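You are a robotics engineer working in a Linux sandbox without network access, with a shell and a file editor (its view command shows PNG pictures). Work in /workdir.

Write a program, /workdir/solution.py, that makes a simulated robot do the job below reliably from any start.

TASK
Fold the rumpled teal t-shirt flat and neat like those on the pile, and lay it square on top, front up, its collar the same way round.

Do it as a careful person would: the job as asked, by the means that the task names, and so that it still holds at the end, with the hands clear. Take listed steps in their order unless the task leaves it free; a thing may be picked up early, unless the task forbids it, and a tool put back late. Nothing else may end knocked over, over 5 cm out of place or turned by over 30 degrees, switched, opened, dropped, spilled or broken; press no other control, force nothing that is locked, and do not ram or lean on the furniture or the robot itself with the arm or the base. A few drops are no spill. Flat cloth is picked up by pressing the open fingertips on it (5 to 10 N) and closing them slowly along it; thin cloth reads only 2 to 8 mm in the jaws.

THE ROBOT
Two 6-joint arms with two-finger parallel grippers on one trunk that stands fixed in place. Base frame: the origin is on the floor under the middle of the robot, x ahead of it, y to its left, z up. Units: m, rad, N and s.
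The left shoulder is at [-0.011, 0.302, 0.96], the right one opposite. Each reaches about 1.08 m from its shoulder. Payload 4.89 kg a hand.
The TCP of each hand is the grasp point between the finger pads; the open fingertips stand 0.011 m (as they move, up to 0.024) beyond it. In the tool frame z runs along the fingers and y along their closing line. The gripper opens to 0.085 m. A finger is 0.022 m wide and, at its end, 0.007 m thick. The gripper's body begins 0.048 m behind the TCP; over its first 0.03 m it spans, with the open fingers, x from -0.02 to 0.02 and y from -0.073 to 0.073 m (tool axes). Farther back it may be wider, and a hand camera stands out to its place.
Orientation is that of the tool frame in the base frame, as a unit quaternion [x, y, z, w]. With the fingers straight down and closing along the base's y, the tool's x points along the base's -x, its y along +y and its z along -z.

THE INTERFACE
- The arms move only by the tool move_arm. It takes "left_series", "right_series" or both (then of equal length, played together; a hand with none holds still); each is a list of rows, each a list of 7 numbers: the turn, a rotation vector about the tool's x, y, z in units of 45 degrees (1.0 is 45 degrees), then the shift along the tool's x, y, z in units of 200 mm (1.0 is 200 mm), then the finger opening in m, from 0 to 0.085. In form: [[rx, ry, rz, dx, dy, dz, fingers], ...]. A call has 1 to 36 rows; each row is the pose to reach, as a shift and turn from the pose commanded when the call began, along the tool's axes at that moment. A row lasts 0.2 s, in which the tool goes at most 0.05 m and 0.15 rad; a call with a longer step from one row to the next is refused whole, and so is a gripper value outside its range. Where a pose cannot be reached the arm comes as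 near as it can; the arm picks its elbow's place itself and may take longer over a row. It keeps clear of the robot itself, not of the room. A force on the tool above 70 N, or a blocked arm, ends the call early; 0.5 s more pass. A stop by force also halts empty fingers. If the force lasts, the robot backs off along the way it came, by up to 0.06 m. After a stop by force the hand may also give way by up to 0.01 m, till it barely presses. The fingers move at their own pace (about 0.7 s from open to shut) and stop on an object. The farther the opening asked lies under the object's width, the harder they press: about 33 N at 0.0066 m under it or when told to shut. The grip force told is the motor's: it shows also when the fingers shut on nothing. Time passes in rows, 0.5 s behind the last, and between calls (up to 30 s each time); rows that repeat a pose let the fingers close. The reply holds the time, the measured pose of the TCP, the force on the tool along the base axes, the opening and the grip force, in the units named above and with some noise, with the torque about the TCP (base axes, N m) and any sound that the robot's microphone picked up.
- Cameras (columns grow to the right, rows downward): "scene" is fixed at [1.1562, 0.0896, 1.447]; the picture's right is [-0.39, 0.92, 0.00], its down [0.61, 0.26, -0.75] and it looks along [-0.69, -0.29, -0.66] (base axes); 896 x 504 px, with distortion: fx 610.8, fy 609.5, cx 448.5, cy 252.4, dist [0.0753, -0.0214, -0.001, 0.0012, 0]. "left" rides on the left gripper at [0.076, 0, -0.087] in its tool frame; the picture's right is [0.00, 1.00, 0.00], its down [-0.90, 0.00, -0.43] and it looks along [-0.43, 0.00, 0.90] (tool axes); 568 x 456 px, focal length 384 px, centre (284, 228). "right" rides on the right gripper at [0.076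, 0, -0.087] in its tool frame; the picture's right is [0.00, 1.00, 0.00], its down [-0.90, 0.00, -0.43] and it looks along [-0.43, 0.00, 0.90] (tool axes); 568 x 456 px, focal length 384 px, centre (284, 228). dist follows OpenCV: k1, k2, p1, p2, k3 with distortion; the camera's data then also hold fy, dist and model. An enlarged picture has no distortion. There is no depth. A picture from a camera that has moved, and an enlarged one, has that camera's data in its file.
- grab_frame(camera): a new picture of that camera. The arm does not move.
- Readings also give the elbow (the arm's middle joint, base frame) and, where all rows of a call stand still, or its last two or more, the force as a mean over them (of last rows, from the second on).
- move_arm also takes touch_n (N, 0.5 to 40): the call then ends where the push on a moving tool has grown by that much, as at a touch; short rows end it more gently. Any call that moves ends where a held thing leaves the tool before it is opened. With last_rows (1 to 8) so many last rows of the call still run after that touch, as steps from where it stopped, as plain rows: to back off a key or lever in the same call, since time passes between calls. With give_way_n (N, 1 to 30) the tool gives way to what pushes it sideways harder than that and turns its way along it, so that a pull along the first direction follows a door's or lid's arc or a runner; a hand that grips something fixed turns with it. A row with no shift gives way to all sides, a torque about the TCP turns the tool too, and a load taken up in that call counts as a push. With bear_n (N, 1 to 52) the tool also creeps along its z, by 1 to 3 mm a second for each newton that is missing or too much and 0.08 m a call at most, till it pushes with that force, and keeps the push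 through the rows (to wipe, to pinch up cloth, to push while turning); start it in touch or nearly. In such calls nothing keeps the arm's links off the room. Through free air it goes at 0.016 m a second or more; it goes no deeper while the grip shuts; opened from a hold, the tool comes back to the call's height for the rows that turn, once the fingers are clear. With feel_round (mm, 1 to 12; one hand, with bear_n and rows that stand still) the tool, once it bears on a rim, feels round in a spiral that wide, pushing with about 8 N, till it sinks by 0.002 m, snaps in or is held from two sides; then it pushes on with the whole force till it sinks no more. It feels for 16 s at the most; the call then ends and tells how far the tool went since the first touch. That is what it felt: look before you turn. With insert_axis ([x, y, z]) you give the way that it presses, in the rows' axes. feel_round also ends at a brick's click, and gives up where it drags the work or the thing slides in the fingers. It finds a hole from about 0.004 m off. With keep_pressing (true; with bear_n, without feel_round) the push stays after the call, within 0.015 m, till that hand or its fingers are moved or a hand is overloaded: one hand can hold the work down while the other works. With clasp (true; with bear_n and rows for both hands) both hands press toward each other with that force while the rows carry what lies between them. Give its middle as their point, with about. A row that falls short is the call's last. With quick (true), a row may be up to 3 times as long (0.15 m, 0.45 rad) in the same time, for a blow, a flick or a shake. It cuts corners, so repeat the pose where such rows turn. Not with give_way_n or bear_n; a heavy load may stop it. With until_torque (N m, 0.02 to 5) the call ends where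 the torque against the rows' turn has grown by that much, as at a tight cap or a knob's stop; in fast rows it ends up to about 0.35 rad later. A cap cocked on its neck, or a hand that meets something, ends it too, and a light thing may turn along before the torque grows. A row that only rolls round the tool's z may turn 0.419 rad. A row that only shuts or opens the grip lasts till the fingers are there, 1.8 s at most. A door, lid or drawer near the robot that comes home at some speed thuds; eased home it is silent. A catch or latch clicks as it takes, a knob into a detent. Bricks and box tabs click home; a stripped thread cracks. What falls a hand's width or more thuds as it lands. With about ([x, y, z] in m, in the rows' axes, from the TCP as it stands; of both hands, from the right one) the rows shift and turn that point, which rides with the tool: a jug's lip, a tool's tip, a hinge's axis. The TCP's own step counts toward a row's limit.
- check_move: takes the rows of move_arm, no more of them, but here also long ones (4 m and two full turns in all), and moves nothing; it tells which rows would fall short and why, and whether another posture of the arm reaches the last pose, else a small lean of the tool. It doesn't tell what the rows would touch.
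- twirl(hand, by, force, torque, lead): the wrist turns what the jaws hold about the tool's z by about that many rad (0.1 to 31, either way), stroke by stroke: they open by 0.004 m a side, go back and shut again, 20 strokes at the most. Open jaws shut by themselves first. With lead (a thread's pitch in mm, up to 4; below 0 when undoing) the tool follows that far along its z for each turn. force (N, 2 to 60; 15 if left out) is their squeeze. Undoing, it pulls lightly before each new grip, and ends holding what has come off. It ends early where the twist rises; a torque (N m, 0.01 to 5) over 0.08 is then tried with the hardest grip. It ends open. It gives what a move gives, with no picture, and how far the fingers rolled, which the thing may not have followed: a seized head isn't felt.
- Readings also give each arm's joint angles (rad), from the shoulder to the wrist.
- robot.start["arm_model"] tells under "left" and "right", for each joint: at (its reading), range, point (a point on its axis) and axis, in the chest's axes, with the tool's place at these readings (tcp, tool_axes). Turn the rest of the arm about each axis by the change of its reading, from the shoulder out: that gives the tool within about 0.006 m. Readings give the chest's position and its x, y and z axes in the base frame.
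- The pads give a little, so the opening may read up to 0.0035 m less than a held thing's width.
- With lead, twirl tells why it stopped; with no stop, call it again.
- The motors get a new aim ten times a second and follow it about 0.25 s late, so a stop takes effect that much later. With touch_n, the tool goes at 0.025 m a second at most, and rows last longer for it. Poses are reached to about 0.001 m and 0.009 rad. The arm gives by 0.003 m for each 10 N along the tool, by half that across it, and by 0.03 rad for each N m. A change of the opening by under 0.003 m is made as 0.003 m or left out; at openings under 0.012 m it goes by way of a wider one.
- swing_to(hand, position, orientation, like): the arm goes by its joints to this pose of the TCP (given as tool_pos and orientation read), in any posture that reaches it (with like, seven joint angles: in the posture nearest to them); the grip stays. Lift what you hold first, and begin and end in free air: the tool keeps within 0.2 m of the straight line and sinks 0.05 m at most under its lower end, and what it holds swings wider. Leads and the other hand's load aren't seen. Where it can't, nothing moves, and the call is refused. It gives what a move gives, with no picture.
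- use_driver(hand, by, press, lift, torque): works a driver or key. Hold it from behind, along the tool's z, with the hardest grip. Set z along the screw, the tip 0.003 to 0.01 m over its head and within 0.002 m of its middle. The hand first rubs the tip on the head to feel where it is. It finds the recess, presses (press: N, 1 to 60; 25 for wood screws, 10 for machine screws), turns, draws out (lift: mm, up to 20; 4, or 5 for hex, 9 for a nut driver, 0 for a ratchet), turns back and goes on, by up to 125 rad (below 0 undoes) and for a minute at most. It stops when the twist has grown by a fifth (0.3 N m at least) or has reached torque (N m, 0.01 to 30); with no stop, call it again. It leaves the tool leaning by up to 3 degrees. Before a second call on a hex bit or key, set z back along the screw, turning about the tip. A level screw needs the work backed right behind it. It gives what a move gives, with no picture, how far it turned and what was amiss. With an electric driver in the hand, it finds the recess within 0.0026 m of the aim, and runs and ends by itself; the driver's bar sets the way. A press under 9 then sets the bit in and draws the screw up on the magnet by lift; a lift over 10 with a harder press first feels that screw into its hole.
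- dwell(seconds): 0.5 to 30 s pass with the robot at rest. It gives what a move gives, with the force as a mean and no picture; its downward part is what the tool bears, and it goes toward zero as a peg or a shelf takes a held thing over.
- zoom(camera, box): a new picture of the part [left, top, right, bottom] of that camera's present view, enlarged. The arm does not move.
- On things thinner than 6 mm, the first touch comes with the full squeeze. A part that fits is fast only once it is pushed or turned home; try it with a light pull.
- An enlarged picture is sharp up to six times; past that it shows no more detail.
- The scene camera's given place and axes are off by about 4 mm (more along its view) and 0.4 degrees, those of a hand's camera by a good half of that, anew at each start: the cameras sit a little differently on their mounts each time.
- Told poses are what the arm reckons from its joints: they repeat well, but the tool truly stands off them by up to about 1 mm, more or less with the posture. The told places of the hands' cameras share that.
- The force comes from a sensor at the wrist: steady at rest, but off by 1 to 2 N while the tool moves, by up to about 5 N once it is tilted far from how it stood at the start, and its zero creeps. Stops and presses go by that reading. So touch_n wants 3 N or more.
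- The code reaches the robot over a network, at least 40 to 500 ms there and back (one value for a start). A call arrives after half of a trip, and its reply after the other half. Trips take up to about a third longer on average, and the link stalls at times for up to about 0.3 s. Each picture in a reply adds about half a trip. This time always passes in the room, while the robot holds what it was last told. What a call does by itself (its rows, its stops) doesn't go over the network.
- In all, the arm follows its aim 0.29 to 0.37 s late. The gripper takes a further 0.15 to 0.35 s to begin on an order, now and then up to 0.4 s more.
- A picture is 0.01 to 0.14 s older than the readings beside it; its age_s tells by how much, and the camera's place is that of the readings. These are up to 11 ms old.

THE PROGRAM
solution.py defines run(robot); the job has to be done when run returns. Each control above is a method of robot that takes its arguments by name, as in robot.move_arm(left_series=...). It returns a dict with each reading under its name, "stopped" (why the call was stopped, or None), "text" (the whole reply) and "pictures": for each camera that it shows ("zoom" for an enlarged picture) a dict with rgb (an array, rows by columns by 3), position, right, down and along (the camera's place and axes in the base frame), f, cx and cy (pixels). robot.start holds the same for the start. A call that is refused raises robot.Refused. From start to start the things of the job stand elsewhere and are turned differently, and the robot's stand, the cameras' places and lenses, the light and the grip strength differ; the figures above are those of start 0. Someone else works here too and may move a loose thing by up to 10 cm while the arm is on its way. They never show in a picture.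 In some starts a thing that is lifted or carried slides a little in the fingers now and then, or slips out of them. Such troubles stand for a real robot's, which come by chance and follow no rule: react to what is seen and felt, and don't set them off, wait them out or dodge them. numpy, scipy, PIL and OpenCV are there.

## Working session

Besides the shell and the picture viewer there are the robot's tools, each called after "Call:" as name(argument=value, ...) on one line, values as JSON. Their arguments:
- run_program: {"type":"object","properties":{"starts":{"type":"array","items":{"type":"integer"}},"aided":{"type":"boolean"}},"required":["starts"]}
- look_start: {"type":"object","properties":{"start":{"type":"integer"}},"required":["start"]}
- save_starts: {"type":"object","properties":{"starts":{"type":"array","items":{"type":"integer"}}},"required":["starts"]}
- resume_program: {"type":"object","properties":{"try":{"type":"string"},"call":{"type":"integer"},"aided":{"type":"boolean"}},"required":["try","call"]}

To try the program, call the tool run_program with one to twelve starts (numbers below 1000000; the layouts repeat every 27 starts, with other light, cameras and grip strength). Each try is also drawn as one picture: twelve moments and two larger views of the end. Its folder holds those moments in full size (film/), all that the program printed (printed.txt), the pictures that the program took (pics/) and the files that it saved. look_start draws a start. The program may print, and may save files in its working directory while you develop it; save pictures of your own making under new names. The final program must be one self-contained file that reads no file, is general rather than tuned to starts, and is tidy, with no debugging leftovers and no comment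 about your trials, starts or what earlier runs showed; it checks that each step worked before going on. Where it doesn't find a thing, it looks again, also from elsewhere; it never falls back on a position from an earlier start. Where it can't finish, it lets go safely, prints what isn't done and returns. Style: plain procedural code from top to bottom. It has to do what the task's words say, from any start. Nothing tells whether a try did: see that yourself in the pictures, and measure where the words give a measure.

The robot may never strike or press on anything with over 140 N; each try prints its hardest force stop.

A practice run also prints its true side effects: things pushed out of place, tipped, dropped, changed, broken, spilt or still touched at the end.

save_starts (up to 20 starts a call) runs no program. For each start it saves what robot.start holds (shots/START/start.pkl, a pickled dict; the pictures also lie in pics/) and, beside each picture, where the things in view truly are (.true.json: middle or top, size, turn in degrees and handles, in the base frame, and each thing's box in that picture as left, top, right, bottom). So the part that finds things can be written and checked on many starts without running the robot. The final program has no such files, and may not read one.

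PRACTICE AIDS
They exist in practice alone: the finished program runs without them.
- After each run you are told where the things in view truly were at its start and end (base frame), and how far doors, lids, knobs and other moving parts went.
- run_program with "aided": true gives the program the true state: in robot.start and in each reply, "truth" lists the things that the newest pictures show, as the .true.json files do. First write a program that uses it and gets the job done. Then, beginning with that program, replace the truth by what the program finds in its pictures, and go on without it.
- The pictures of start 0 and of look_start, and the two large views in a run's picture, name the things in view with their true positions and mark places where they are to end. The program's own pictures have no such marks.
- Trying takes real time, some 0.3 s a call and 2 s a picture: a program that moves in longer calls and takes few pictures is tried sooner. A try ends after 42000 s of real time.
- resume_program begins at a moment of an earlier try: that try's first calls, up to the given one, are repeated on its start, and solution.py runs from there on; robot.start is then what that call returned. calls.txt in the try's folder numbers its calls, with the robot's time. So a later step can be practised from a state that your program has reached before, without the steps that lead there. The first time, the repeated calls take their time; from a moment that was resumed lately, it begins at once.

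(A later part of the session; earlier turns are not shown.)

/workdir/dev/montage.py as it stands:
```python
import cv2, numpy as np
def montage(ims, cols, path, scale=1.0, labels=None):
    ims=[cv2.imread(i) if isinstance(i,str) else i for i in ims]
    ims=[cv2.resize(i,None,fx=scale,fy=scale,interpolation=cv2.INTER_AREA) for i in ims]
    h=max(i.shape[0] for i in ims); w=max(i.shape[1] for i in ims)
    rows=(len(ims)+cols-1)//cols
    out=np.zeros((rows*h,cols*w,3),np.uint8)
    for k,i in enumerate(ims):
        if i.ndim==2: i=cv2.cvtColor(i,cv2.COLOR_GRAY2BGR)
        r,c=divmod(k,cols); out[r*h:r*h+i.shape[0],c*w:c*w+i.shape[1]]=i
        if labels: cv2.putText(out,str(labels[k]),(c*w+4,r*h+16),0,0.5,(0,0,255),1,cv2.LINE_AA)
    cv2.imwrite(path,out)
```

```bash
cd /workdir; cat src/30_sight.py src/40_shapes.py src/50_room.py
```

```text
# ---------------------------------------------------------------- sight

CELL = 0.002
MAP_X, MAP_Y = np.arange(0.05, 1.45, CELL), np.arange(-0.9, 0.9, CELL)


def cell_xy(cells):
    return np.asarray(cells) * CELL + [MAP_X[0], MAP_Y[0]]


def xy_cell(xy):
    cells = np.rint((np.asarray(xy) - [MAP_X[0], MAP_Y[0]]) / CELL).astype(int)
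    return tuple(np.moveaxis(np.clip(cells, 0, [len(MAP_X) - 1, len(MAP_Y) - 1]), -1, 0))


def disc(radius):
    size = 2 * round(radius / CELL) + 1
    return cv2.getStructuringElement(cv2.MORPH_ELLIPSE, (size, size))


def shoot(robot, hand):
    reply = robot.grab_frame(camera=hand)
    if hand == 'right': log_truth(reply, hand)  #dev
    return reply['pictures'][hand]


def develop(shot, hand):
    """Add to a hand camera's picture what is teal in it and what the open fingers leave in sight."""
    rgb = cv2.GaussianBlur(shot['rgb'].astype(np.float32), (0, 0), 0.8)
    excess = rgb[..., 1] - rgb[..., 0]
    teal = (excess > 0.19 * (rgb[..., 1] + rgb[..., 0])) & (excess > 8)
    rows, columns = np.indices(teal.shape)
    clear = (rows < shot['cy'] + 0.1 * shot['f']) | (abs(columns - shot['cx']) < 0.31 * shot['f'])
    centre = np.array([shot['cx'], shot['cy']]) - 0.5 + SQUINT[hand]
    frame = np.array([shot['right'], shot['down'], shot['along']])
    lens = np.array([[shot['f'], 0, centre[0]], [0, shot['f'], centre[1]], [0, 0, 1]])
    return {'rgb': rgb, 'teal': teal & clear, 'clear': clear, 'eye': np.array(shot['position']), 'matrix': lens @ frame}


def on_level(view, layer, z):
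    """A layer of a view, drawn on the map as if all of it lay at height z."""
    warp = view['matrix'] @ np.column_stack([[CELL, 0, 0], [0, CELL, 0], [MAP_X[0], MAP_Y[0], z] - view['eye']])[:, [1, 0, 2]]
    return cv2.warpPerspective(view[layer].astype(np.float32), warp, (len(MAP_Y), len(MAP_X)),
                               flags=cv2.INTER_LINEAR | cv2.WARP_INVERSE_MAP)


def patches(views, z, left_end=1.0):
    """The teal patches on the map, largest first, with the holes that a print makes and the outline that is cut from view."""
    teal = sum((on_level(view, 'teal', z) > 0.45).astype(np.uint8) for view in views)
    seen = sum((on_level(view, 'clear', z) > 0.55).astype(np.uint8) for view in views)
    mask = cv2.morphologyEx(((teal > 0) & (teal >= seen) & (MAP_Y < left_end)).astype(np.uint8), cv2.MORPH_OPEN, disc(0.002))
    unseen = cv2.dilate((seen == 0).astype(np.uint8), disc(0.004))
    found = []
    for contour in cv2.findContours(mask, cv2.RETR_EXTERNAL, cv2.CHAIN_APPROX_NONE)[0]:
        area = cv2.contourArea(contour) * CELL ** 2
        if area > 0.008:
            cells = cv2.drawContours(np.zeros_like(mask), [contour], 0, 1, -1)
            rim = contour[:, 0, ::-1]
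            found.append({'cells': cells, 'area': area, 'outline': cell_xy(rim), 'middle': middle_of(cells),
                          'print': cv2.morphologyEx(cells & ~mask, cv2.MORPH_OPEN, disc(0.006)),
                          'cut': unseen[tuple(rim.T)].sum() * CELL})
    return sorted(found, key=lambda patch: -patch['area'])


def middle_of(cells):
    moments = cv2.moments(cells, True)
    return cell_xy([moments['m01'] / moments['m00'], moments['m10'] / moments['m00']])


def squint_between(one, other, z):
    """A camera's pointing error in pixels, from two views straight down from one spot, half a turn apart."""
    both = (on_level(one, 'clear', z) > 0.9) & (on_level(other, 'clear', z) > 0.9)
    first, second = (cv2.GaussianBlur(on_level(view, 'teal', z), (0, 0), 2) for view in (one, other))
    rim = np.argwhere((cv2.erode(both.astype(np.uint8), np.ones((31, 31))) > 0) & (abs(first - 0.5) < 0.45))[::3]
    if len(rim) < 100:
        return None
    shift = np.zeros(2)
    for grid in square_grid(12, 2), square_grid(1.5, 0.25):
        there = ndimage.map_coordinates(second, (rim + (shift + grid)[:, None]).T, order=1)
        misfit = abs(there.T - first[tuple(rim.T)]).mean(1)
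        shift = shift + grid[np.argmin(misfit)]
    if misfit.min() > 0.08:
        return None
    below = [0, 0, z - other['eye'][2]]
    seen, meant = other['matrix'] @ (below + np.r_[shift * CELL / 2, 0]), other['matrix'] @ below
    return seen[:2] / seen[2] - meant[:2] / meant[2]


def first_seam(colour, start, direction):
    """Going from a row of a colour map, the first row where the colour changes all along it, else the last row."""
    change = np.ma.masked_invalid(colour[4:] - colour[:-4])
    seam = np.pad(abs(np.ma.median(change, 1)).max(1).filled(0) * (change[..., 0].count(1) > 8), 2)[start::direction]
    first = np.argmax(seam > 0.06) if seam.max() > 0.06 else len(seam) - 1
    return start + direction * (first + np.argmax(seam[first:first + 4]))


def table_bounds(view, inside):
    """Where the table's plain top ends, going out from a point on it: the near edge, the back and the right side."""
    view['bare'] = view['clear'] & (cv2.dilate(view['teal'].astype(np.uint8), np.ones((25, 25))) == 0)
    colour = np.log(on_level(view, 'rgb', ROOM['top']) + 10)
    colour[on_level(view, 'bare', ROOM['top']) < 0.99] = np.nan
    row, column = xy_cell(inside)
    near, far = (first_seam(colour[:, column - 40:column + 200:4], row, direction) for direction in (-1, 1))
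    side = first_seam(colour[near + 10:far - 10:4].swapaxes(0, 1), column, -1)
    return {'edge': MAP_X[near], 'back': MAP_X[far], 'wall': MAP_Y[side]}


# ---------------------------------------------------------------- shapes

# Half the outline of the spread shirt: (toward the hem, to the side) from the middle between the collar's tips.
COLLAR_TIP, SHOULDER, SLEEVE_TIP, HEM_CORNER = np.array([[0, 0.074], [0.062, 0.208], [0.162, 0.36], [0.67, 0.24]])
NECK = np.array([[0.023, 0], [0.021, 0.025], [0.014, 0.052], COLLAR_TIP, [0.021, 0.096], [0.036, 0.14]])
MIRROR = np.array([1, -1])


def dots(*lines, spacing=0.008):
    """Evenly spaced points along polylines."""
    return np.vstack([np.linspace(a, b, int(norm(np.subtract(b, a)) / spacing) + 1, endpoint=False)
                      for line in lines for a, b in zip(line, line[1:])])


def place(frame, points):
    """Points of a frame (origin, angle) in the base frame."""
    origin, angle = frame
    return origin + np.asarray(points) @ heading(np.array([angle, angle + QUARTER]))


def local(frame, points):
    origin, angle = frame
    return (points - origin) @ heading(np.array([angle, angle + QUARTER])).T


def fit(patch, pattern, angles, near=None, cap=0.02):
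    """The frame in which a part of the shirt's outline best matches a patch's outline, and the mean distance left."""
    rim = np.ones_like(patch['cells'])
    rim[xy_cell(patch['outline'])] = 0
    distance = np.minimum(cv2.distanceTransform(rim, cv2.DIST_L2, 5) * CELL, cap)
    tips = patch['outline'][::3]
    if near is not None:
        tips = tips[np.argsort(norm(tips - near, axis=1))[:16]]

    def best(tips, angles):
        trials = []
        for angle in angles:
            origins = tips - place((0, angle), COLLAR_TIP)
            misfits = distance[xy_cell(origins[:, None] + place((0, angle), pattern))].mean(1)
            trials.append(((origins[np.argmin(misfits)], angle), misfits.min()))
        return min(trials, key=lambda trial: trial[1])

    frame = best(tips, angles)[0]
    return best(place(frame, COLLAR_TIP) + square_grid(0.008, 0.002), frame[1] + np.linspace(-0.05, 0.05, 9))


def covers(patch, points):
    return patch['cells'][xy_cell(points)] > 0


def edge_point(patch, start, angle, reach=0.3):
    """The last point of a patch on a ray."""
    ray = start + np.arange(0, reach, CELL / 2)[:, None] * heading(angle)
    return ray[np.flatnonzero(np.r_[True, covers(patch, ray[1:])])[-1]]


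def farthest(patch, angle, near=None, radius=0.08):
    """The point of the outline, or of its part round near, that lies farthest in a direction."""
    points = patch['outline']
    if near is not None:
        apart = norm(points - near, axis=1)
        points = points[apart <= max(radius, apart.min())]
    return points[np.argmax(points @ heading(angle))]


def inward(patch, tip, depth):
    """The point that lies this deep in the cloth behind a tip of its outline."""
    around = tip + dots(*[[(0, 0), 0.04 * heading(angle)] for angle in np.arange(0, 6.28, 0.1)])
    return tip + depth * heading(bearing((around - tip)[covers(patch, around)].sum(0)))


def loose_ends(patch):
    """The narrow parts that stick out of a heap, largest first, each as its tip, its direction and its length."""
    body = cv2.morphologyEx(patch['cells'], cv2.MORPH_OPEN, disc(0.032))
    away = cv2.distanceTransform(1 - body, cv2.DIST_L2, 5) * patch['cells'] * CELL
    count, labels = cv2.connectedComponents((away > 0.003).astype(np.uint8))
    ends = []
    for label in np.argsort(-np.bincount(labels.ravel())[1:])[:4] + 1:
        cells = np.argwhere(labels == label)
        far = away[tuple(cells.T)]
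        if len(cells) * CELL ** 2 > 1.5e-4:
            tip = cell_xy(cells[far > far.max() - 0.004].mean(0))
            ends.append((tip, bearing(tip - inward(patch, tip, 1)), far.max()))
    return ends


def oblong(patch, angle):
    """The rectangle round a patch, turned nearest to angle: its frame, its length and width, and how full it is."""
    turned = np.radians(cv2.minAreaRect(patch['outline'].astype(np.float32))[2])
    angle += wrap(turned - angle, QUARTER)
    points = local((0, angle), patch['outline'])
    size = np.ptp(points, axis=0) + CELL
    return (place((0, angle), (points.min(0) + points.max(0)) / 2), angle), size, patch['area'] / size.prod()


def edge_line(patch, frame, stations, side):
    """A frame along the straight line that best follows a patch's edge on one side (+1 or -1) of a frame's first axis."""
    points = local(frame, np.array([edge_point(patch, place(frame, (u, 0)), frame[1] + side * QUARTER) for u in stations]))
    slope, offset = np.polyfit(*points.T, 1)
    return place(frame, (0, offset)), frame[1] + np.arctan(slope)


def shows_print(patch):
    return patch['print'].sum() * CELL ** 2 > 0.001


def near_half(patch):
    """The frames of body and collar if the shirt lies collar to the right with its near half spread out, else None."""
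    pattern = dots(NECK, [NECK[-1], SHOULDER], [(0.33, 0.247), HEM_CORNER, (0.67, -0.08)], spacing=0.015)
    body, misfit = fit(patch, pattern, QUARTER + np.arange(-0.36, 0.37, 0.04))
    collar, collar_misfit = fit(patch, dots(NECK[:3] * MIRROR, NECK, [NECK[-1], (0.047, 0.172)]),
                                body[1] + np.arange(-0.2, 0.21, 0.05), place(body, COLLAR_TIP))
    filled = covers(patch, place(body, square_grid(1, 0.2) * [0.27, 0.14] + [0.36, 0.06])).mean()
    if misfit < 0.0125: log('   near half', round(body[1], 2), round(misfit, 4), round(collar_misfit, 4), round(filled, 2))  #dev
    return (body, collar) if misfit < 0.0105 and collar_misfit < 0.005 and filled > 0.96 else None


# ---------------------------------------------------------------- table and pile

def glance(robot, aims):
    """Take the open hands to aims and return what their cameras show."""
    GRIP.update(dict.fromkeys(aims, WIDE))
    low = [hand for hand in aims if fingertip(hand)[2] < ROOM['top'] + 0.1]
    carry(robot, *([raise_hands(aims, 0.13)] if low else []), aims, pace=FAST, settle=1)
    return {hand: shoot(robot, hand) for hand in aims}


def looks_folded(patch):
    size, filled = oblong(patch, 0)[1:]
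    return shows_print(patch) and filled > 0.8 and size.min() > 0.18


def find_things(robot):
    """Rough places of the pile and of the rumpled shirt, and the pictures in which they were found."""
    for x, left_y, right_y in (0.4, 0.42, -0.22), (0.55, 0.25, -0.15), (0.3, 0.6, -0.3):
        shots = glance(robot, {'left': viewpoint([x, left_y, ROOM['top'] + 0.72], 0.2),
                               'right': viewpoint([x, right_y, ROOM['top'] + 0.72], 0.2)})
        piles = [patch for patch in patches([develop(shots['left'], 'left')], ROOM['top']) if looks_folded(patch)]
        heaps = [patch for patch in patches([develop(shots['right'], 'right')], ROOM['top'])
                 if piles and norm(patch['middle'] - piles[0]['middle']) > 0.25]
        if heaps:
            return piles[0], heaps[0], shots
    raise Trouble('the shirt and the pile were not both found')


def print_height(views):
    """The level at which two views agree on where the pile's print is."""
    rays = []
    for view in views:
        marks = [patch for patch in patches([view], ROOM['top']) if shows_print(patch)]
        if not marks:
            raise Trouble('the pile was lost from sight')
        rays.append(above(middle_of(max(marks, key=lambda patch: patch['print'].sum())['print']), 0) - view['eye'])
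    reach = np.linalg.lstsq(np.column_stack([rays[0], -rays[1]]), views[1]['eye'] - views[0]['eye'], rcond=None)[0]
    if norm(views[0]['eye'] + reach[0] * rays[0] - views[1]['eye'] - reach[1] * rays[1]) > 0.012:
        raise Trouble('the pile moved while it was measured')
    return views[0]['eye'][2] + reach[0] * rays[0][2]


def feel_height(robot, spot, guess):
    """The level at which the shut left fingers meet something at a spot, coming from a little over guess."""
    GRIP['left'] = 0.0
    carry(robot, *[{'left': (np.r_[spot, guess + rise], 0)} for rise in (0.1, 0.03)], pace=FAST, settle=1)
    if not play(robot, plan([{'left': (np.r_[spot, guess - 0.07], 0)}]), touch_n=4):
        raise Trouble('nothing was felt under the hand')
    level = fingertip('left')[2] - 0.002
    carry(robot, {'left': (np.r_[spot, level + 0.1], 0)}, pace=FAST)
    return level


def survey(robot):
    """True the hand cameras, feel the heights of pile and table and find the table's edges."""
    pile, heap, first = find_things(robot)
    x, y = pile['middle']
    eyes = {'left': above([np.clip(x - 0.18, 0.52, 0.62), y - 0.13], 0.6), 'right': above([np.clip(x - 0.18, 0.52, 0.62), -0.2], 0.6)}
    turned = [glance(robot, {hand: viewpoint(eye, 0, yaw) for hand, eye in eyes.items()}) for yaw in (QUARTER, -QUARTER)]
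    for hand in SIDE:
        squint = squint_between(*[develop(shots[hand], hand) for shots in turned], ROOM['top'])
        if squint is not None and norm(squint) < 7:
            SQUINT[hand] = SQUINT[hand] + squint
    seen_top = print_height([develop(shots['left'], 'left') for shots in (first, turned[1])])
    log('squint', SQUINT, 'pile top', seen_top)  #dev

    nearer = np.clip(x - 0.15, 0.38, 0.54)
    overview = glance(robot, {'left': (above([x, y], 0.25), 0),
                              'right': viewpoint(above([nearer, -0.27], 0.7), np.arctan2(x + 0.12 - nearer, 0.7))})['right']
    ROOM['top'] = seen_top - 0.12
    pile_top = feel_height(robot, [x, y], seen_top + 0.005)
    bare = [max(x - 0.05, 0.5), (pile['outline'][:, 1].min() + heap['outline'][:, 1].max()) / 2]
    ROOM['top'] = feel_height(robot, bare, pile_top - 0.045)
    ROOM.update(table_bounds(develop(overview, 'right'), heap['middle']))
    PILE.update(height=pile_top - ROOM['top'], middle=pile['middle'], side=pile['outline'][:, 1].min())
    log('room', {k: round(v, 3) for k, v in ROOM.items()}, round(PILE['height'], 4))  #dev


def look_at_shirt(robot, height=0.004):
    """The shirt's patch as both hand cameras see it from above, taking its rim to be this high."""
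    x = min(ROOM['edge'] + 0.14, 0.56)
    pitch = np.arctan2(ROOM['edge'] + 0.33 - x, 0.68)
    views, found = [], []
    for aside in 0, 0.08, -0.08:
        shots = glance(robot, {hand: viewpoint(above([x, ROOM['wall'] + 0.49 + 0.218 * side + aside], 0.68), pitch)
                               for hand, side in SIDE.items()})
        views += [develop(shot, hand) for hand, shot in shots.items()]
        for patch in patches(views, ROOM['top'] + height):
            if patch['outline'][:, 1].max() > PILE['side'] + 0.1 and patch['outline'][:, 1].min() > PILE['side'] - 0.13:
                PILE['side'] = patch['outline'][:, 1].min()
        found = [patch for patch in patches(views, ROOM['top'] + height, PILE['side'] - 0.005) if patch['area'] > 0.02]
        if found and found[0]['cut'] < 0.01:
            break
    if not found:
        raise Trouble('the shirt is not on the table')
    log('look', round(found[0]['area'], 3), 'cut', round(found[0]['cut'], 2), len(views), 'print', round(found[0]['print'].sum() * 0.04))  #dev
    save_map(views, found[0])  #dev
    return found[0]


def look_at_pile(robot, height):
    """The patch of the pile and what lies on it, as the left camera sees it, taking its rim to be this high."""
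    middle = PILE['middle']
    for rise in 0.58, 0.6, 0.68:
        x = np.clip(middle[0] - 0.03, 0.42, 1.22 - rise)
        shot = glance(robot, {'left': viewpoint(above([x, middle[1]], rise), np.arctan2(middle[0] + 0.02 - x, rise))})['left']
        found = [patch for patch in patches([develop(shot, 'left')], ROOM['top'] + height) if patch['area'] > 0.04]
        if found:
            patch = min(found, key=lambda patch: norm(patch['middle'] - middle))
            middle = patch['middle']
            if patch['cut'] < 0.02:
                save_map([develop(shot, 'left')], patch, height)  #dev
                return patch
    raise Trouble('the pile is not in full view')


def measure_pile(robot):
    patch = look_at_pile(robot, PILE['height'] - 0.004)
    collar = fit(patch, dots(NECK[:5] * MIRROR, NECK[:5]), np.arange(-np.pi, np.pi, 0.1))[0]
    (middle, facing), size, _ = oblong(patch, bearing(collar[0] - patch['middle']))
    PILE.update(middle=middle, facing=facing, size=size, side=patch['outline'][:, 1].min())
    PILE.setdefault('home', middle)
    log('pile', middle, round(facing, 3), size)  #dev


def push_pile(robot, distance):
    """Slide the pile to the left (or, below 0, to the right) with the open left fingers low on its side."""
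    way = np.sign(distance)
    angle = PILE['facing'] + way * QUARTER

    def at(advance, height):
        spot = PILE['middle'] + (advance - PILE['size'][1] / 2 - 0.008) * heading(angle)
        return {'left': (above(spot, height), PILE['facing'] - way * QUARTER, 0.3 * heading(angle))}

    GRIP['left'] = WIDE
    carry(robot, at(-0.05, 0.12), at(-0.04, 0.02), at(-0.035, 0), pace=FAST)
    carry(robot, at(-0.01, 0), at(0.005, 0), at(abs(distance) - 0.01, 0), at(abs(distance), 0), at(abs(distance), 0),
          at(abs(distance) - 0.04, 0), at(abs(distance) - 0.06, 0.11))
    PILE['middle'] = PILE['middle'] + abs(distance) * heading(angle)
    PILE['side'] += distance
```

```bash
cd /workdir; cat src/60_steps.py
```

```text
# ---------------------------------------------------------------- spreading the shirt

def line_hold(left, right):
    """Pinch spots for two points that are to be held apart: the fingers close across the line between them."""
    angle = bearing(left - right)
    return {'left': (left, angle - np.pi), 'right': (right, angle)}


def abreast(x, y, span, height):
    return {hand: (above([x, y + side * span / 2], height), -side * QUARTER) for hand, side in SIDE.items()}


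def lane():
    """The y round which the shirt is laid: clear of the wall and the pile, and in reach of both hands."""
    return min(max(ROOM['wall'] + 0.46, -0.16), PILE['side'] - 0.39)


def far_line(drop):
    """The x up to which cloth that hangs this low is drawn onto the table."""
    return min(max(ROOM['edge'], 0.25) + drop + 0.04, ROOM['back'] - 0.09, 1.055)


def hang(robot, y, span, drop):
    """Lift the held cloth until it hangs free, at the place from which it is drawn out."""
    x = max(far_line(drop) - drop - 0.08, 0.27)
    here = (fingertip('left') + fingertip('right')) / 2
    apart = norm(fingertip('left') - fingertip('right'))
    carry(robot, raise_hands(SIDE, 0.025), raise_hands(SIDE, 0.09),
          abreast(0.6 * here[0] + 0.4 * x, (here[1] + y) / 2, min(span, (apart + span) / 2), 0.65 * drop),
          abreast(x + 0.03, y, span, drop), abreast(x, y, span, drop + 0.03), pace=BRISK, settle=1)


def lay_out(robot, y, span, drop):
    """Draw the hanging cloth out over the table, away from the robot, and let it go."""
    start, end = fingertip('left')[0], far_line(drop)
    low = 0.014 + 0.08 * max(end - 0.92, 0)
    carry(robot, abreast(start + 0.05, y, span, drop - 0.07), abreast(end - 0.25, y, span, 0.21),
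          abreast(end - 0.06, y, span, 0.05), abreast(end, y, span, low))
    set_fingers(robot, SIDE, 0.035)


def tension():
    return (READ['right_force'][1] - READ['left_force'][1]) / 2


def open_by_ends(robot, shirt, spots):
    """Lift the shirt by two ends, draw them apart until it is taut and lay it out."""
    pinch(robot, shirt, spots)
    apart = norm(spots['left'][0] - spots['right'][0])
    spans = [span for span in (0.42, 0.51, 0.6, 0.66, 0.69, 0.72) if span > min(apart - 0.03, 0.7)]
    hang(robot, lane(), spans[0], 0.56)
    x, span = fingertip('left')[0], spans[0]
    for wider in spans[1:]:
        if tension() > 2.5:
            break
        span = wider
        carry(robot, abreast(x, lane(), span, 0.55))
    lay_out(robot, lane(), span - 0.02 * (tension() > 4), 0.48)


def open_heap(robot, heap):
    """Take the heap by the largest end that sticks out toward the robot and by the next one to it."""
    for _ in range(3):
        eye = above([max(heap['outline'][:, 0].min() - 0.06, 0.3), heap['middle'][1]], 0.4)
        view = develop(glance(robot, {'right': viewpoint(eye, 0.35)})['right'], 'right')
        found = patches([view], ROOM['top'] + 0.008, PILE['side'] - 0.02)
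        if not found:
            raise Trouble('the shirt has moved')
        moved = abs(found[0]['outline'][:, 0].min() - heap['outline'][:, 0].min()) + abs(found[0]['middle'][1] - heap['middle'][1])
        heap = found[0]
        if moved < 0.06:
            break
    save_map([view], heap)  #dev
    ends = [end for end in loose_ends(heap) if end[0][0] < heap['outline'][:, 0].min() + 0.12]
    others = [end for end in ends if abs(end[0][1] - ends[0][0][1]) > 0.07]
    if not others:
        return False
    pair = sorted([ends[0], min(others, key=lambda end: norm(end[0] - ends[0][0]))], key=lambda end: -end[0][1])
    open_by_ends(robot, heap, {hand: (tip - min(0.36 * length, 0.014) * heading(angle), wrap(angle, np.pi) - SIDE[hand] * QUARTER)
                               for hand, (tip, angle, length) in zip(SIDE, pair)})
    return True


def draw_out(robot, shirt, tip):
    """Hang the shirt from one point and trail it to the left. The corner farthest from that point ends up on the right."""
    x, first, last = max(ROOM['edge'] + 0.18, 0.5), ROOM['wall'] + 0.09, PILE['side'] - 0.06

    def at(y, height):
        return {'right': (above([x, y], height), 0)}

    park(robot, 'left')
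    pinch(robot, shirt, {'right': (inward(shirt, tip, 0.012), 0)})
    carry(robot, raise_hands(['right'], 0.03), raise_hands(['right'], 0.15), at(first + 0.2, 0.55), at(first, 0.82), pace=BRISK, settle=3)
    carry(robot, at(first + 0.03, 0.7), at(last - 0.4, 0.33), at(last - 0.1, 0.06), at(last, 0.015), pace=BRISK)
    set_fingers(robot, ['right'], 0.04)
    park(robot, 'right')


def open_by_side(robot, shirt, collar, side):
    """Lift the shirt by the shoulder and the hem corner of one side and lay it out flat. Returns whether both showed."""
    angle = collar[1]
    shoulder = edge_point(shirt, place(collar, (0.13, 0.17 * side)), angle + side * 2.68, 0.14)
    corner = farthest(shirt, angle + side * np.pi / 4, place(collar, HEM_CORNER * [1, side]), 0.16)
    length = norm(corner - place(collar, COLLAR_TIP * [1, side]))
    log('   side', side, round(length, 3), local(collar, corner), local(collar, shoulder))  #dev
    if not (0.57 < length < 0.74 and norm(local(collar, corner) - HEM_CORNER * [1, side]) < 0.15
            and norm(local(collar, shoulder) - SHOULDER * [1, side]) < 0.05):
        return False
    pinch(robot, shirt, line_hold(inward(shirt, corner, 0.018), inward(shirt, shoulder, 0.016)))
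    hang(robot, lane() + 0.03, 0.588, 0.56)
    lay_out(robot, lane() + 0.03, 0.588, 0.56)
    return True


def spread(robot, shirt, notes):
    """One move toward a shirt that lies flat and front up with its collar to the right. Returns whether it does already."""
    flat = near_half(shirt)
    if flat and shows_print(shirt):
        return True
    trailed, notes['trailed'] = notes['trailed'], 0
    collar, misfit = fit(shirt, dots(NECK * MIRROR, NECK), np.arange(-np.pi, np.pi, 0.1))
    log('   collar', collar[0], round(collar[1], 2), round(misfit, 4))  #dev
    if flat or (misfit < 0.0045 and shirt['area'] > 0.14 and covers(shirt, place(collar, (0.1, 0)))):
        collar = (flat[1][0], flat[0][1]) if flat else collar
        if np.sin(collar[1]) > 0 and any(open_by_side(robot, shirt, collar, side) for side in (1, -1)):
            return False
        trailed = int(np.sin(collar[1]) < 0)
    elif not notes['touched']:
        notes['touched'] = True
        if open_heap(robot, shirt):
            return False
    left, right = farthest(shirt, QUARTER), farthest(shirt, -QUARTER)
    if trailed >= 2 and left[1] - right[1] > 0.66:
        open_by_ends(robot, shirt, line_hold(inward(shirt, left, 0.014), inward(shirt, right, 0.014)))
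    else:
        draw_out(robot, shirt, right)
        notes['trailed'] = trailed + 1
    return False


# ---------------------------------------------------------------- folding

def strip_width():
    """How wide the shirt is folded: under the pile's width, since its side folds fill out when it is carried."""
    return PILE['size'][1] - 0.02


def turn_over(robot, shirt):
    """Lift the spread shirt along its near fold line and lay it face down; that side falls onto its back."""
    body, collar = near_half(shirt)
    half = strip_width() / 2
    side = max(local(body, edge_point(shirt, place(body, (u, 0)), body[1] + QUARTER))[1] for u in (0.54, 0.58, 0.62))
    hem = edge_point(shirt, place(body, (0.5, side - HEM_CORNER[1] + half - 0.003)), body[1])
    shoulder = edge_point(shirt, place(collar, (0.15, half + 0.005)), collar[1] + np.pi)
    spots = line_hold(hem - 0.02 * heading(body[1]), shoulder + 0.018 * heading(collar[1]))
    pinch(robot, shirt, spots, opening=0.05, least=0.0027)
    span = norm(fingertip('left') - fingertip('right')) + max(0.636 - norm(hem - shoulder), 0) + 0.006
    hang(robot, lane() + 0.018, span, 0.5)
    lay_out(robot, lane() + 0.018, span, 0.5)


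def swing_over(robot, line, height, lead_in=(), stroke=0.0):
    """Carry the held points in an arc over a line (a frame) and let go. A stroke onward lays the pinched tips flat."""
    start = lead_in[-1] if lead_in else stance()
    spots = {hand: local(line, aim[0][:2]) for hand, aim in start.items()}

    def at(turn, beyond=0.0):
        return {hand: (above(place(line, (u, v * np.cos(turn) - np.sign(v) * beyond)),
                             0.005 + 0.75 * abs(v) * np.sin(turn) + height * min(turn, 1)),) for hand, (u, v) in spots.items()}

    carry(robot, *lead_in, *[at(turn) for turn in np.linspace(0, np.pi, 8)[1:]])
    set_fingers(robot, SIDE, 0.035)
    if stroke:
        play(robot, plan([at(np.pi, stroke)]))


def fold_near_side(robot, shirt):
    """Fold the near side and its sleeve onto the back, having drawn the shirt close enough for the next fold."""
    flat = near_half(shirt)
    if not flat or shows_print(shirt):
        return False
    body, collar = flat
    far = edge_line(shirt, body, np.linspace(0.07, 0.6, 12), -1)
    half = local(far, collar[0])[1]
    bulge = -local(far, shirt['outline'])[:, 1].min()
    log('   far edge', round(far[1], 3), 'half', round(half, 3), 'bulge', round(bulge, 3))  #dev
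    if abs(half - strip_width() / 2) > 0.025 or abs(far[1] - body[1]) > 0.09 or bulge > 0.025:
        return False
    width = strip_width() + 0.022 + np.clip(half - strip_width() / 2, -0.003, 0.003)
    line = place(far, (0, width)), far[1] - 0.012
    corner = farthest(shirt, body[1] + np.pi / 4, place(body, HEM_CORNER))
    on_table = {**shirt, 'outline': shirt['outline'][shirt['outline'][:, 0] > ROOM['edge'] + 0.02]}
    sleeve = farthest(on_table, body[1] + QUARTER + 0.4, place(collar, SLEEVE_TIP), 0.12)
    pinch(robot, shirt, {'left': (inward(shirt, corner, 0.018), -QUARTER), 'right': (inward(shirt, sleeve, 0.018), QUARTER)})
    pull = max(place(line, (0.33, 0))[0] - max(0.61, ROOM['edge'] + 0.04), 0)
    lead_in = []
    if pull > 0.02:
        lead_in = [{hand: (above(fingertip(hand) - [way, 0, 0], 0.02),) for hand in SIDE} for way in (0.01, pull + 0.003)]
        line = line[0] - [pull, 0], line[1]
    swing_over(robot, line, 0.014, lead_in, stroke=0.025)
    return True


def fold_in_half(robot, shirt):
    """Fold the hem end of the strip up toward the collar."""
    (middle, angle), size, filled = oblong(shirt, QUARTER)
    stations = np.linspace(-0.27, 0.27, 12)
    near, far = (edge_line(shirt, (middle, angle), stations, side) for side in (1, -1))
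    width = norm(near[0] - far[0])
    log('   strip', middle, round(angle, 3), size, round(filled, 2), 'width', round(width, 3), 'taper', round(near[1] - far[1], 3))  #dev
    if abs(size[0] - HEM_CORNER[0]) > 0.05 or abs(width - strip_width()) > 0.022 or size[1] > width + 0.04:
        return False
    axis = (near[0] + far[0]) / 2, (near[1] + far[1]) / 2
    spots = {}
    for hand, side in SIDE.items():
        rim = edge_point(shirt, place(axis, (size[0] / 2 - 0.05, 0)), axis[1] + side * QUARTER)
        hem = edge_point(shirt, place((rim, axis[1]), (-0.05, -0.02 * side)), axis[1])
        spots[hand] = hem - 0.016 * heading(axis[1]), axis[1] - QUARTER
    pinch(robot, shirt, spots, least=0.003)
    collar_end = local(axis, shirt['outline'])[:, 0].min()
    swing_over(robot, (place(axis, (collar_end + PILE['size'][0] + 0.022, 0)), axis[1] - QUARTER), 0.028)
    return True


# ---------------------------------------------------------------- stacking

def across(spot, height, angle, half):
    """Both hands at half to either side of a spot, the right one toward angle."""
    return {hand: (above(spot - side * half * heading(angle), height), angle + (1 - side) * QUARTER) for hand, side in SIDE.items()}


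def way_onto_pile(middle, half):
    """Waypoints that set the hanging packet's collar down at the pile's far edge and lay the rest toward the near one."""
    length = PILE['size'][0]
    way = [(length + 0.012, length + 0.045), (length + 0.015, length - 0.02), (0.52 * length, 0.57 * length), (0.065, 0.08), (0.02, 0.02)]
    return [across(middle + (along - length / 2) * heading(PILE['facing']), PILE['height'] + height, PILE['facing'] - QUARTER, half)
            for along, height in way]


def shift_needed(half):
    """How far the pile has to come to the right for both hands to reach all over it with room to spare."""
    for shift in np.arange(0, 0.33, 0.04):
        now, worst = stance(), 0
        for waypoint in way_onto_pile(PILE['middle'] + (shift - 0.05) * heading(PILE['facing'] - QUARTER), half)[::2]:
            now, fault = choose_leans({hand: (*aim, np.zeros(2)) for hand, aim in waypoint.items()}, now)
            worst = max(worst, fault)
        if worst < 0.002:
            break
    return shift


def hanging_sides(robot):
    """How far the hanging packet's lower corners stand out to the left and to the right from the middle between the hands."""
    middle = (fingertip('left') + fingertip('right')) / 2
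    sides = []
    for hand, side in SIDE.items():
        view = develop(shoot(robot, hand), hand)
        ahead, aside = (cell_xy(np.argwhere(on_level(view, 'teal', middle[2] - 0.28) > 0.5)) - middle[:2]).T
        sides.append(np.max(side * aside[(abs(ahead) < 0.09) & (abs(aside) < 0.2)], initial=0))
    return np.array(sides)


def stack(robot, shirt):
    """Lift the packet by the corners of its fold and lay it on the pile; that turns it front up."""
    (middle, angle), size, filled = oblong(shirt, QUARTER)
    log('   packet', middle, round(angle, 3), size, round(filled, 2))  #dev
    if abs(size - [PILE['size'][0] - 0.01, strip_width() + 0.01]).max() > 0.035 or filled < 0.8:
        return False
    corners = {}
    for hand, side in SIDE.items():
        rim = edge_point(shirt, place((middle, angle), (size[0] / 2 - 0.035, 0)), angle + side * QUARTER)
        corners[hand] = edge_point(shirt, place((rim, angle), (-0.05, -0.018 * side)), angle) - 0.012 * heading(angle)
    half, fold = norm(corners['left'] - corners['right']) / 2 + 0.001, (corners['left'] + corners['right']) / 2
    measure_pile(robot)
    shift = min(shift_needed(half), PILE['side'] - shirt['outline'][:, 1].max() - 0.08)
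    log('   shift', shift)  #dev
    if shift > 0:
        push_pile(robot, -shift - 0.01)
        measure_pile(robot)
    pinch(robot, shirt, {hand: (spot, angle - SIDE[hand] * QUARTER) for hand, spot in corners.items()}, opening=0.05, least=0.003)
    way = way_onto_pile(PILE['middle'], half)
    high = size[0] + PILE['height'] + 0.05
    lift = [across(fold - back * heading(angle), height, angle - QUARTER, half) for back, height in ((0.012, 0.08), (0.12, 0.26), (0.17, 0.38))]
    aside = [max(middle[0], ROOM['edge'] + 0.15), min(PILE['side'] - 0.23, 0)]
    carry(robot, *lift, across(aside, high, -QUARTER, half), settle=1)
    log('   hanging', hanging_sides(robot))  #dev
    dev_hang()  #dev
    carry(robot, way[0], settle=1)
    robot.grab_frame(camera='left'); shoot(robot, 'right'); dev_hang()  #dev
    carry(robot, *way[1:])
    set_fingers(robot, SIDE, 0.035)
    carry(robot, raise_hands(SIDE, 0.16), {'left': (above(fingertip('left'), 0.3), 0), 'right': (above([0.5, -0.2], 0.35), 0)}, pace=FAST)
    return True


def let_go(robot):
    """Lower whatever is still held onto the table and open the hands."""
    held = [hand for hand in SIDE if holding(hand) and fingertip(hand)[2] > ROOM['top'] + 0.14]
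    if held:
        aims = abreast(max(ROOM['edge'] + 0.3, 0.55), lane(), 0.4, 0.1)
        play(robot, plan([raise_hands(SIDE, 0.3), aims]), BRISK)
    set_fingers(robot, SIDE, 0.05)


def run(robot):
    READ.update(robot.start)
    GRIP.update(dict.fromkeys(SIDE, WIDE))
    SQUINT.update(dict.fromkeys(SIDE, np.zeros(2)))
    ROOM.update(top=READ['chest position'][2] - 0.2, wall=-0.6, back=MAP_X[-1])
    stage, notes = 0, {'touched': False, 'trailed': 0}
    stage, notes = dev_resume(robot, stage, notes)  #dev
    if not PILE:  #dev
        survey(robot)
        measure_pile(robot)
    steps = [None, fold_near_side, fold_in_half, stack]
    for attempt in range(DEV_ROUNDS):
        dev_checkpoint(stage, notes)  #dev
        try:
            shirt = look_at_shirt(robot, [0.004, 0.005, 0.008, 0.011][stage])
            if stage == 0:
                if spread(robot, shirt, notes):
                    turn_over(robot, shirt)
                    stage = 1
            elif steps[stage](robot, shirt):
                stage += 1
            else:
                log('MISFIT at stage', stage)  #dev
                if DEV_STOP: return  #dev
                stage = 0
        except Trouble as trouble:
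            log('TROUBLE', trouble)  #dev
            if DEV_STOP: return  #dev
            let_go(robot)
        if stage == 4:
            break
    dev_checkpoint(stage, notes)  #dev
    if stage == 4:
        patch = look_at_pile(robot, PILE['height'] + 0.01)
        log('   stacked', *oblong(patch, PILE['facing'])[1:], profile(patch))  #dev
        back = local((PILE['middle'], PILE['facing']), PILE['home'])[1]
        if back > 0.015:
            push_pile(robot, back)
            patch = look_at_pile(robot, PILE['height'] + 0.01)
            log('   back', oblong(patch, PILE['facing'])[0][0])  #dev
        dev_final(robot)  #dev
```

```bash
cd /workdir; cat dev/devlog.py dev/ed.py dev/env.py dev/fin.py dev/maps.py dev/lg dev/sum dev/grips.py; nproc; free -g
```

```text
import time, os, pickle
np.set_printoptions(precision=3, suppress=True, linewidth=200, legacy='1.25')
T0 = time.time()

def log(*a):
    with open('log.txt', 'a') as f:
        print('[%5.0f %6.1f]' % (time.time() - T0, READ.get('clock', 0)), *a, file=f)

def log_move(series, path, first, quick, options):
    r = READ
    log('move', len(next(iter(series.values()))), 'q' if quick else '', options or '', (r['stopped'] or '')[:90],
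        *[f"{h[0]} {fingertip(h)} ln{lean_of(pose(h)[1]).round(2)} off {np.linalg.norm(path[h][first:first+36][-1][0]-r[h + '_tool_pos']):.3f} F{r[h + '_force']} w{r[h + '_gripper_width']} g{r[h + '_gripper_force']}" for h in path],
        [l[:150] for l in r['text'].split('\n') if not l.startswith(('left_', 'right_', 'chest', 'clock', 'left joints', 'right joints', 'stopped', 'stops so'))] or '')

TRUTH = {}
def log_truth(r, tag=''):
    for t in r.get('truth') or []:
        if 'own_corners' in t:
            TRUTH.update(t)
            log('truth', tag, t['own_corners'], t['neck'], t['lies_open'], t['top_z'])

def variant(tag):
    os.makedirs('/tmp/variants', exist_ok=True)
    for k in range(100):
        try:
            os.mkdir(f'/tmp/variants/{tag}_{k}')
            log('variant', k, time.time())
            return k
        except FileExistsError:
            pass

DEV_ROUNDS, DEV_STOP = 7, True
MAPS = []
def save_map(views, patch, height=0.004):
    z = ROOM['top'] + height
    w = [on_level(v, 'clear', z) for v in views]
    a = (sum(on_level(v, 'rgb', z) * k[..., None] for v, k in zip(views, w)) / (sum(w)[..., None] + 1e-6)).astype(np.uint8)[..., ::-1].copy()
    a[xy_cell(patch['outline'])] = (0, 0, 255)
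    r0, c0 = xy_cell([ROOM['edge'] - 0.06, ROOM['wall'] - 0.02])
    MAPS.append((a, int(r0), int(c0))); write_map()

def write_map():
    a, r0, c0 = MAPS[-1]
    cv2.imwrite('map%02d.jpg' % len(MAPS), a[r0:r0 + 350, c0:c0 + 650])

_pinch = globals().get('pinch')
def pinch(robot, cloth, spots, *a, **k):
    if MAPS:
        for h, (xy, yaw) in spots.items():
            e = [tuple(int(c) for c in xy_cell(xy + s * 0.02 * heading(yaw + QUARTER)))[::-1] for s in (-1, 1)]
            cv2.line(MAPS[-1][0], *e, (0, 255, 255) if h == 'left' else (255, 0, 255), 2)
        write_map()
    return _pinch(robot, cloth, spots, *a, **k)

def dev_checkpoint(stage, notes):
    log('=== stage', stage, notes)
    pickle.dump((stage, notes, ROOM, PILE, SQUINT, GRIP), open('ck_%06.1f.pkl' % READ['clock'], 'wb'))

def dev_resume(robot, stage, notes):
    if robot.start['clock'] > 1:
        stage, notes, *dicts = pickle.load(open('/tmp/resume.pkl', 'rb'))
        for d, e in zip((ROOM, PILE, SQUINT, GRIP), dicts): d.update(e)
    return stage, notes

def profile(patch):
    P = local((PILE['middle'], PILE['facing']), patch['outline'])
    return np.array([P[:, 0].min(), P[:, 0].max()]), np.rint(1000 * np.array([[f(P[abs(P[:, 0] - u) < 0.03, 1]) for u in np.arange(-0.14, 0.13, 0.05)] for f in (np.min, np.max)])).astype(int).tolist()

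def dev_hang():
    if TRUTH:
        l, r = fingertip('left'), fingertip('right')
        P = local(((l + r)[:2] / 2, bearing(l - r) - QUARTER), np.array(TRUTH['own_corners'][:2] + [TRUTH['neck']])[:, :2])
        log('   hang truth H1 H2 neck y', P[:, 1], 'x', P[:, 0], 'drop', round(l[2] - TRUTH['neck'][2], 3), [lean_of(pose(h)[1]).round(2) for h in SIDE])

def dev_final(robot):
    m = PILE['middle']
    glance(robot, {'right': (above([max(m[0] - 0.03, 0.42), m[1] - 0.42], 0.12), QUARTER, (0, 0.8))})
import re
def sub(path, old, new, count=1):
    p='/workdir/src/'+path if not path.startswith(('/','dev')) else path; s=open(p).read()
    assert s.count(old)>=1, ('missing', old[:60]); assert count==0 or s.count(old)==count, ('count', s.count(old), old[:60])
    open(p,'w').write(s.replace(old,new))
def fn(path, name, new):
    """replace a whole top-level function"""
    p='/workdir/src/'+path; s=open(p).read()
    m=re.search(r'^def %s\(.*?(?=\n\n\n|\Z)'%name, s, re.S|re.M); assert m, name
    end=m.end()
    if not new.strip(): end+=3
    open(p,'w').write(s[:m.start()]+new.strip('\n')+(s[end:] if end<len(s) else '\n'))
import sys,glob; sys.path.insert(0,'/workdir/dev')
for f in sorted(glob.glob('/workdir/src/*.py'))+['/workdir/dev/devlog.py']: exec(compile(open(f).read(),f,'exec'))
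from pics import load
from montage import montage
log=print
READ['chest position']=[0,0,0.96]; SQUINT.update(left=np.zeros(2),right=np.zeros(2)); ROOM.update(wall=-0.70, edge=0.30, back=1.0, top=0.74)
def V(path): return develop(load(path),'left' if 'left' in path else 'right')
import sys,glob; sys.path.insert(0,'/workdir/dev')
from montage import *
top=[];side=[];lab=[]
for d in sorted(glob.glob(f'/workdir/runs/{sys.argv[1]}_*')):
    top.append(cv2.imread(sorted(glob.glob(d+'/pics/*left.png'))[-1])[20:380,134:434]); side.append(cv2.resize(cv2.imread(sorted(glob.glob(d+'/pics/*right.png'))[-1])[190:350,100:440][::-1,::-1],(300,141))); lab.append(d.split('/')[-1])
montage([np.vstack(p) for p in zip(top,side)],6,'/workdir/view/b.png',1,lab)
import sys,glob,os; sys.path.insert(0,'/workdir/dev')
from montage import *
# maps.py run-glob cols scale
ims=[];lab=[]
cols=int(sys.argv[2])
for d in sorted(glob.glob('/workdir/runs/'+sys.argv[1])):
    fs=sorted(glob.glob(d+'/map*.jpg'))
    if len(sys.argv)>4: fs=eval('fs['+sys.argv[4]+']')
    for f in fs:
        a=cv2.imread(f); b=np.zeros((350,650,3),np.uint8); b[:a.shape[0],:a.shape[1]]=a[:350,:650]; ims.append(b); lab.append(d.split('/')[-1].replace('_start','s')+' '+f.split('/')[-1][3:-4])
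montage(ims,cols,'/workdir/view/a.png',float(sys.argv[3]),lab)
#!/bin/bash
# lg run t0 t1
awk -v a=$2 -v b=$3 '{s=$0; sub(/^\[ *[0-9]+ +/,"",s); t=s+0; if(t>=a&&t<=b) print s}' /workdir/runs/$1/log.txt | sed 's/array//g; s/  */ /g; s/ g[0-9.]*//g; s/\[ /[/g; s/ \]/]/g; s/\([^0-9]\)0\./\1./g' | cut -c1-${4:-220}
#!/bin/bash
# sum run-number [grep -E pattern]
for d in /workdir/runs/$1_*; do echo "--- ${d##*/}"; dev/lg ${d##*/} 0 100000 900 | sed -E 's/^([0-9.]*\]) move .*(\[.(left|right) hand out of reach, approached as far as the arm can)/\1 SHORT \3/; s/^([0-9.]*\]) move .*(stopped in row.{0,70}).*/\1 STOP \2/' | grep -v -e '] move' -e '] truth' -e '=== stage' -e 'changed by as much' | grep -E "${2:-.}" | cut -c1-200; done
import sys,glob,re
for d in sorted(g for a in sys.argv[1:] for g in glob.glob(f'/workdir/runs/{a}_*')):
    L=open(d+'/log.txt').read().split('\n'); out=[]
    for i,l in enumerate(L):
        if '] pinch' in l:
            m=[x for x in L[i+1:i+8] if '] move 1 ' in x and ' q ' not in x[:30]]
            if m:
                g={h:(float(f.split(',')[2]),float(w)) for h,f,w in re.findall(r' ([lr]) \[.*?F\[(.*?)\] w([\d.]+)',m[0])}
                out.append('/'.join(f"{g[h][1]*1000:.1f}({g[h][0]:.0f})" for h in 'lr' if h in g))
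    print(d[-11:], *[o.ljust(16) for o in out])
2
               total        used        free      shared  buff/cache   available
Mem:               3           0           3           0           0           3
Swap:              0           0           0
```

```bash
cd /workdir; ls runs/029_start9 runs/029_start9/pics | head -80; dev/sum 029 'stacked|back \[|packet|strip|shift|pile|hang'; python3 -c "
import sys; sys.path.insert(0,'dev')
import glob,cv2
from montage import *
ims=[]
for d in ('029_start1','029_start9'):
    fs=sorted(glob.glob('runs/'+d+'/pics/*left.png')); gs=sorted(glob.glob('runs/'+d+'/pics/*right.png'))
    ims+= [cv2.imread(fs[-1]),cv2.imread(gs[-1])]
montage(ims,2,'view/b.png',1,['']*4)
"
```

```text
runs/029_start9:
calls.txt
ck_0027.1.pkl
ck_0054.6.pkl
ck_0075.7.pkl
ck_0096.2.pkl
ck_0111.2.pkl
ck_0127.3.pkl
ck_0159.0.pkl
film.png
log.txt
map01.jpg
map02.jpg
map03.jpg
map04.jpg
map05.jpg
map06.jpg
map07.jpg
map08.jpg
map09.jpg
map10.jpg
printed.txt
solution.py
--- 029_start1
9.1] squint {'left': ([-1.286, 3.035]), 'right': ([-.32 , -.161])} pile top .7697153371119947
26.9] pile [.809 .487] .017 [.35 .278]
113.8] strip [.78 -.126] 1.58 [.68 .266] .92 width .256 taper .001
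129.9] packet [.779 -.283] 1.585 [.341 .267] .9
132.9] pile [.809 .487] .016 [.349 .277]
132.9] shift .32
142.5] pile [.819 .166] .011 [.351 .288]
154.6] hanging [.139 .135]
154.6] hang truth H1 H2 neck y [.09 -.112 .002] x [.004 -.04 .019] drop .323 [([.32, -.14]), ([-., .])]
159.0] hang truth H1 H2 neck y [.092 -.109 -.013] x [.011 -.003 .041] drop .314 [([.57, -.17]), ([.98, .51])]
169.8] stacked [.352 .308] .8806080283353009 (([-.179, .172]), [[-139, -139, -138, -143, -148, -150], [139, 142, 150, 153, 157, 157]])
179.4] back [.813 .491]
--- 029_start10
8.7] squint {'left': ([-.798, -.801]), 'right': ([1.295, -3.031])} pile top .7666197047640333
26.7] pile [.71 .437] .015 [.351 .276]
114.4] strip [.749 -.142] 1.576 [.684 .264] .92 width .252 taper -.009
131.6] packet [.751 -.298] 1.571 [.346 .276] .88
134.4] pile [.71 .437] .016 [.351 .277]
134.4] shift .16
144.4] pile [.717 .267] .046 [.351 .277]
--- 029_start11
7.8] squint {'left': ([-.8 , .481]), 'right': ([-2.08 , 1.598])} pile top .7746220811163315
23.4] pile [.611 .437] .018 [.353 .277]
101.1] strip [.751 -.143] 1.571 [.684 .264] .91 width .251 taper -.026
116.6] packet [.749 -.295] 1.555 [.351 .264] .91
119.7] pile [.612 .438] .009 [.353 .278]
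119.7] shift .04
127.2] pile [.616 .388] .045 [.353 .278]
--- 029_start3
8.5] squint {'left': ([.64, .32]), 'right': ([-1.77 , -3.362])} pile top .7705104816146463
24.8] pile [.51 .387] .015 [.351 .276]
105.9] strip [.71 -.149] 1.587 [.682 .264] .93 width .255 taper -.008
121.2] packet [.717 -.304] 1.586 [.341 .268] .89
123.8] pile [.51 .387] .01 [.352 .276]
123.8] shift .0
--- 029_start7
8.7] squint {'left': ([-.16 , 1.761]), 'right': ([-.326, -1.118])} pile top .7677493277605103
25.9] pile [.411 .489] .008 [.354 .278]
105.9] strip [.661 -.113] 1.584 [.686 .276] .9 width .259 taper -.008
127.6] packet [.67 -.266] 1.585 [.347 .276] .9
130.3] pile [.41 .487] .024 [.355 .279]
130.3] shift .0
--- 029_start9
9.3] squint {'left': ([.484, -.798]), 'right': ([.16, .32])} pile top .770664766477177
27.1] pile [.512 .487] -.0 [.358 .28]
113.9] strip [.716 -.125] 1.579 [.678 .266] .92 width .252 taper -.004
130.0] packet [.717 -.276] 1.585 [.348 .278] .87
132.9] pile [.512 .488] .008 [.358 .28]
132.9] shift .0
145.7] hanging [.125 .139]
145.7] hang truth H1 H2 neck y [.115 -.092 -.01] x [-.022 -.022 .019] drop .33 [([-.01, .01]), ([-., .])]
150.1] hang truth H1 H2 neck y [.111 -.081 -.021] x [-.021 -.003 .037] drop .324 [([-. , .01]), ([.42, .81])]
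161.0] stacked [.372 .316] .8630223220362048 (([-.193, .177]), [[-135, -136, -138, -142, -147, -145], [145, 149, 154, 162, 167, 157]])ls: cannot access 'runs/029_start9/pics': No such file or directory
Traceback (most recent call last):
  File "<string>", line 8, in <module>
    ims+= [cv2.imread(fs[-1]),cv2.imread(gs[-1])]
                      ~~^^^^
IndexError: list index out of range
```

View /workdir/view/b.png

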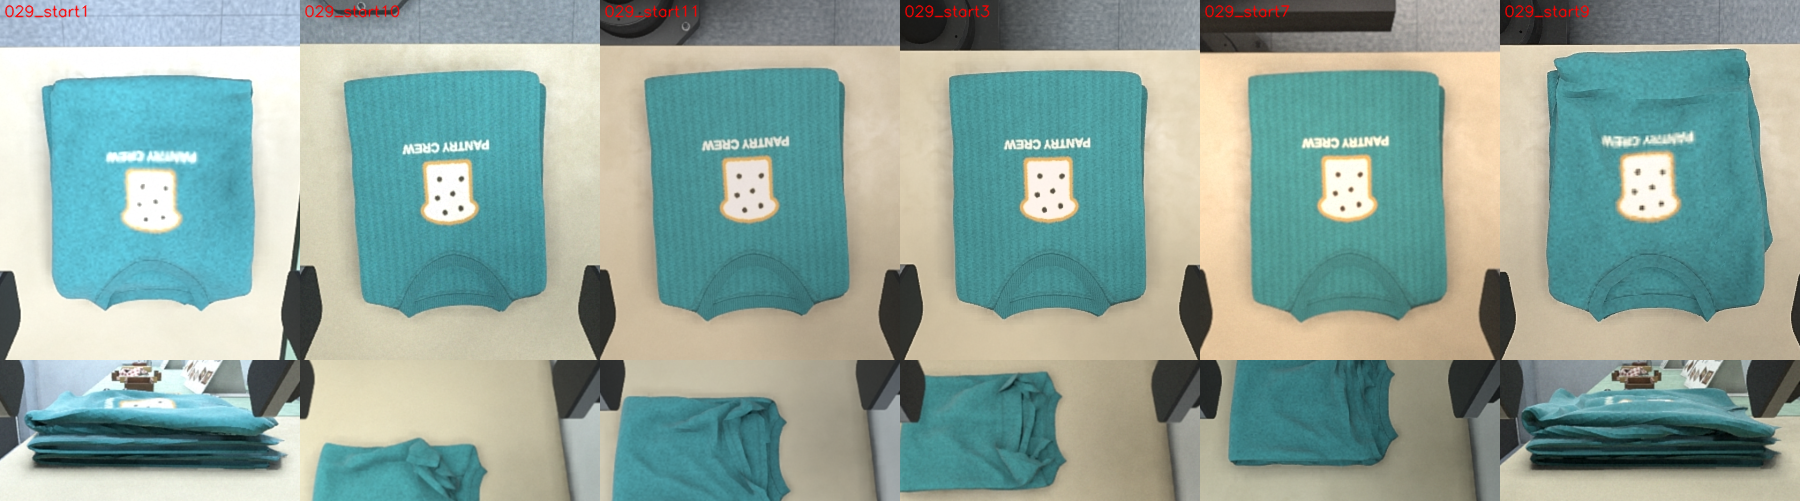

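```bash
cd /workdir; grep -n -i "bag" runs/*/solution.py dev/*.py | head -20; for r in 013 014 015 016 018 019 020 021 022 023 024 026 027; do d=$(ls -d runs/${r}_* | head -1); echo "== $d: $(ls $d | tr '\n' ' ' | cut -c1-200)"; grep -h variant $d/log.txt | head -3; done
```

```text
== runs/013_start3: calls.txt film.png log.txt printed.txt solution.py 
[    0   67.3] variant 1 1798968612.1998336
== runs/014_start3: calls.txt film.png log.txt printed.txt solution.py 
== runs/015_start3: calls.txt film.png log.txt printed.txt solution.py 
[  262  113.8] variant 0 1798969496.6063507
== runs/016_start3: calls.txt film.png log.txt printed.txt solution.py 
[    3  113.8] variant 1 1798969826.6988034
== runs/018_start3: calls.txt film.png log.txt printed.txt solution.py 
[  120   98.8] variant 0 1798970647.3062086
== runs/019_start3: calls.txt film.png log.txt printed.txt solution.py 
[    0   98.8] variant 1 1798970768.0774071
== runs/020_start3: calls.txt film.png log.txt printed.txt solution.py 
[    2  113.8] variant 0 1798970943.8691072
== runs/021_start3: calls.txt film.png log.txt printed.txt solution.py 
[    2  113.8] variant 1 1798971194.7553737
== runs/022_start3: calls.txt film.png log.txt printed.txt solution.py 
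[    2  113.8] variant 2 1798971383.879725
== runs/023_start3: calls.txt film.png log.txt printed.txt solution.py 
== runs/024_start3: calls.txt film.png log.txt printed.txt solution.py 
== runs/026_start4: calls.txt film.png log.txt printed.txt solution.py 
[  778  118.9] variant 0 1798976243.2882004
== runs/027_start4: calls.txt film.png log.txt printed.txt solution.py 
[    0  118.9] variant 1 1798976733.855276
```

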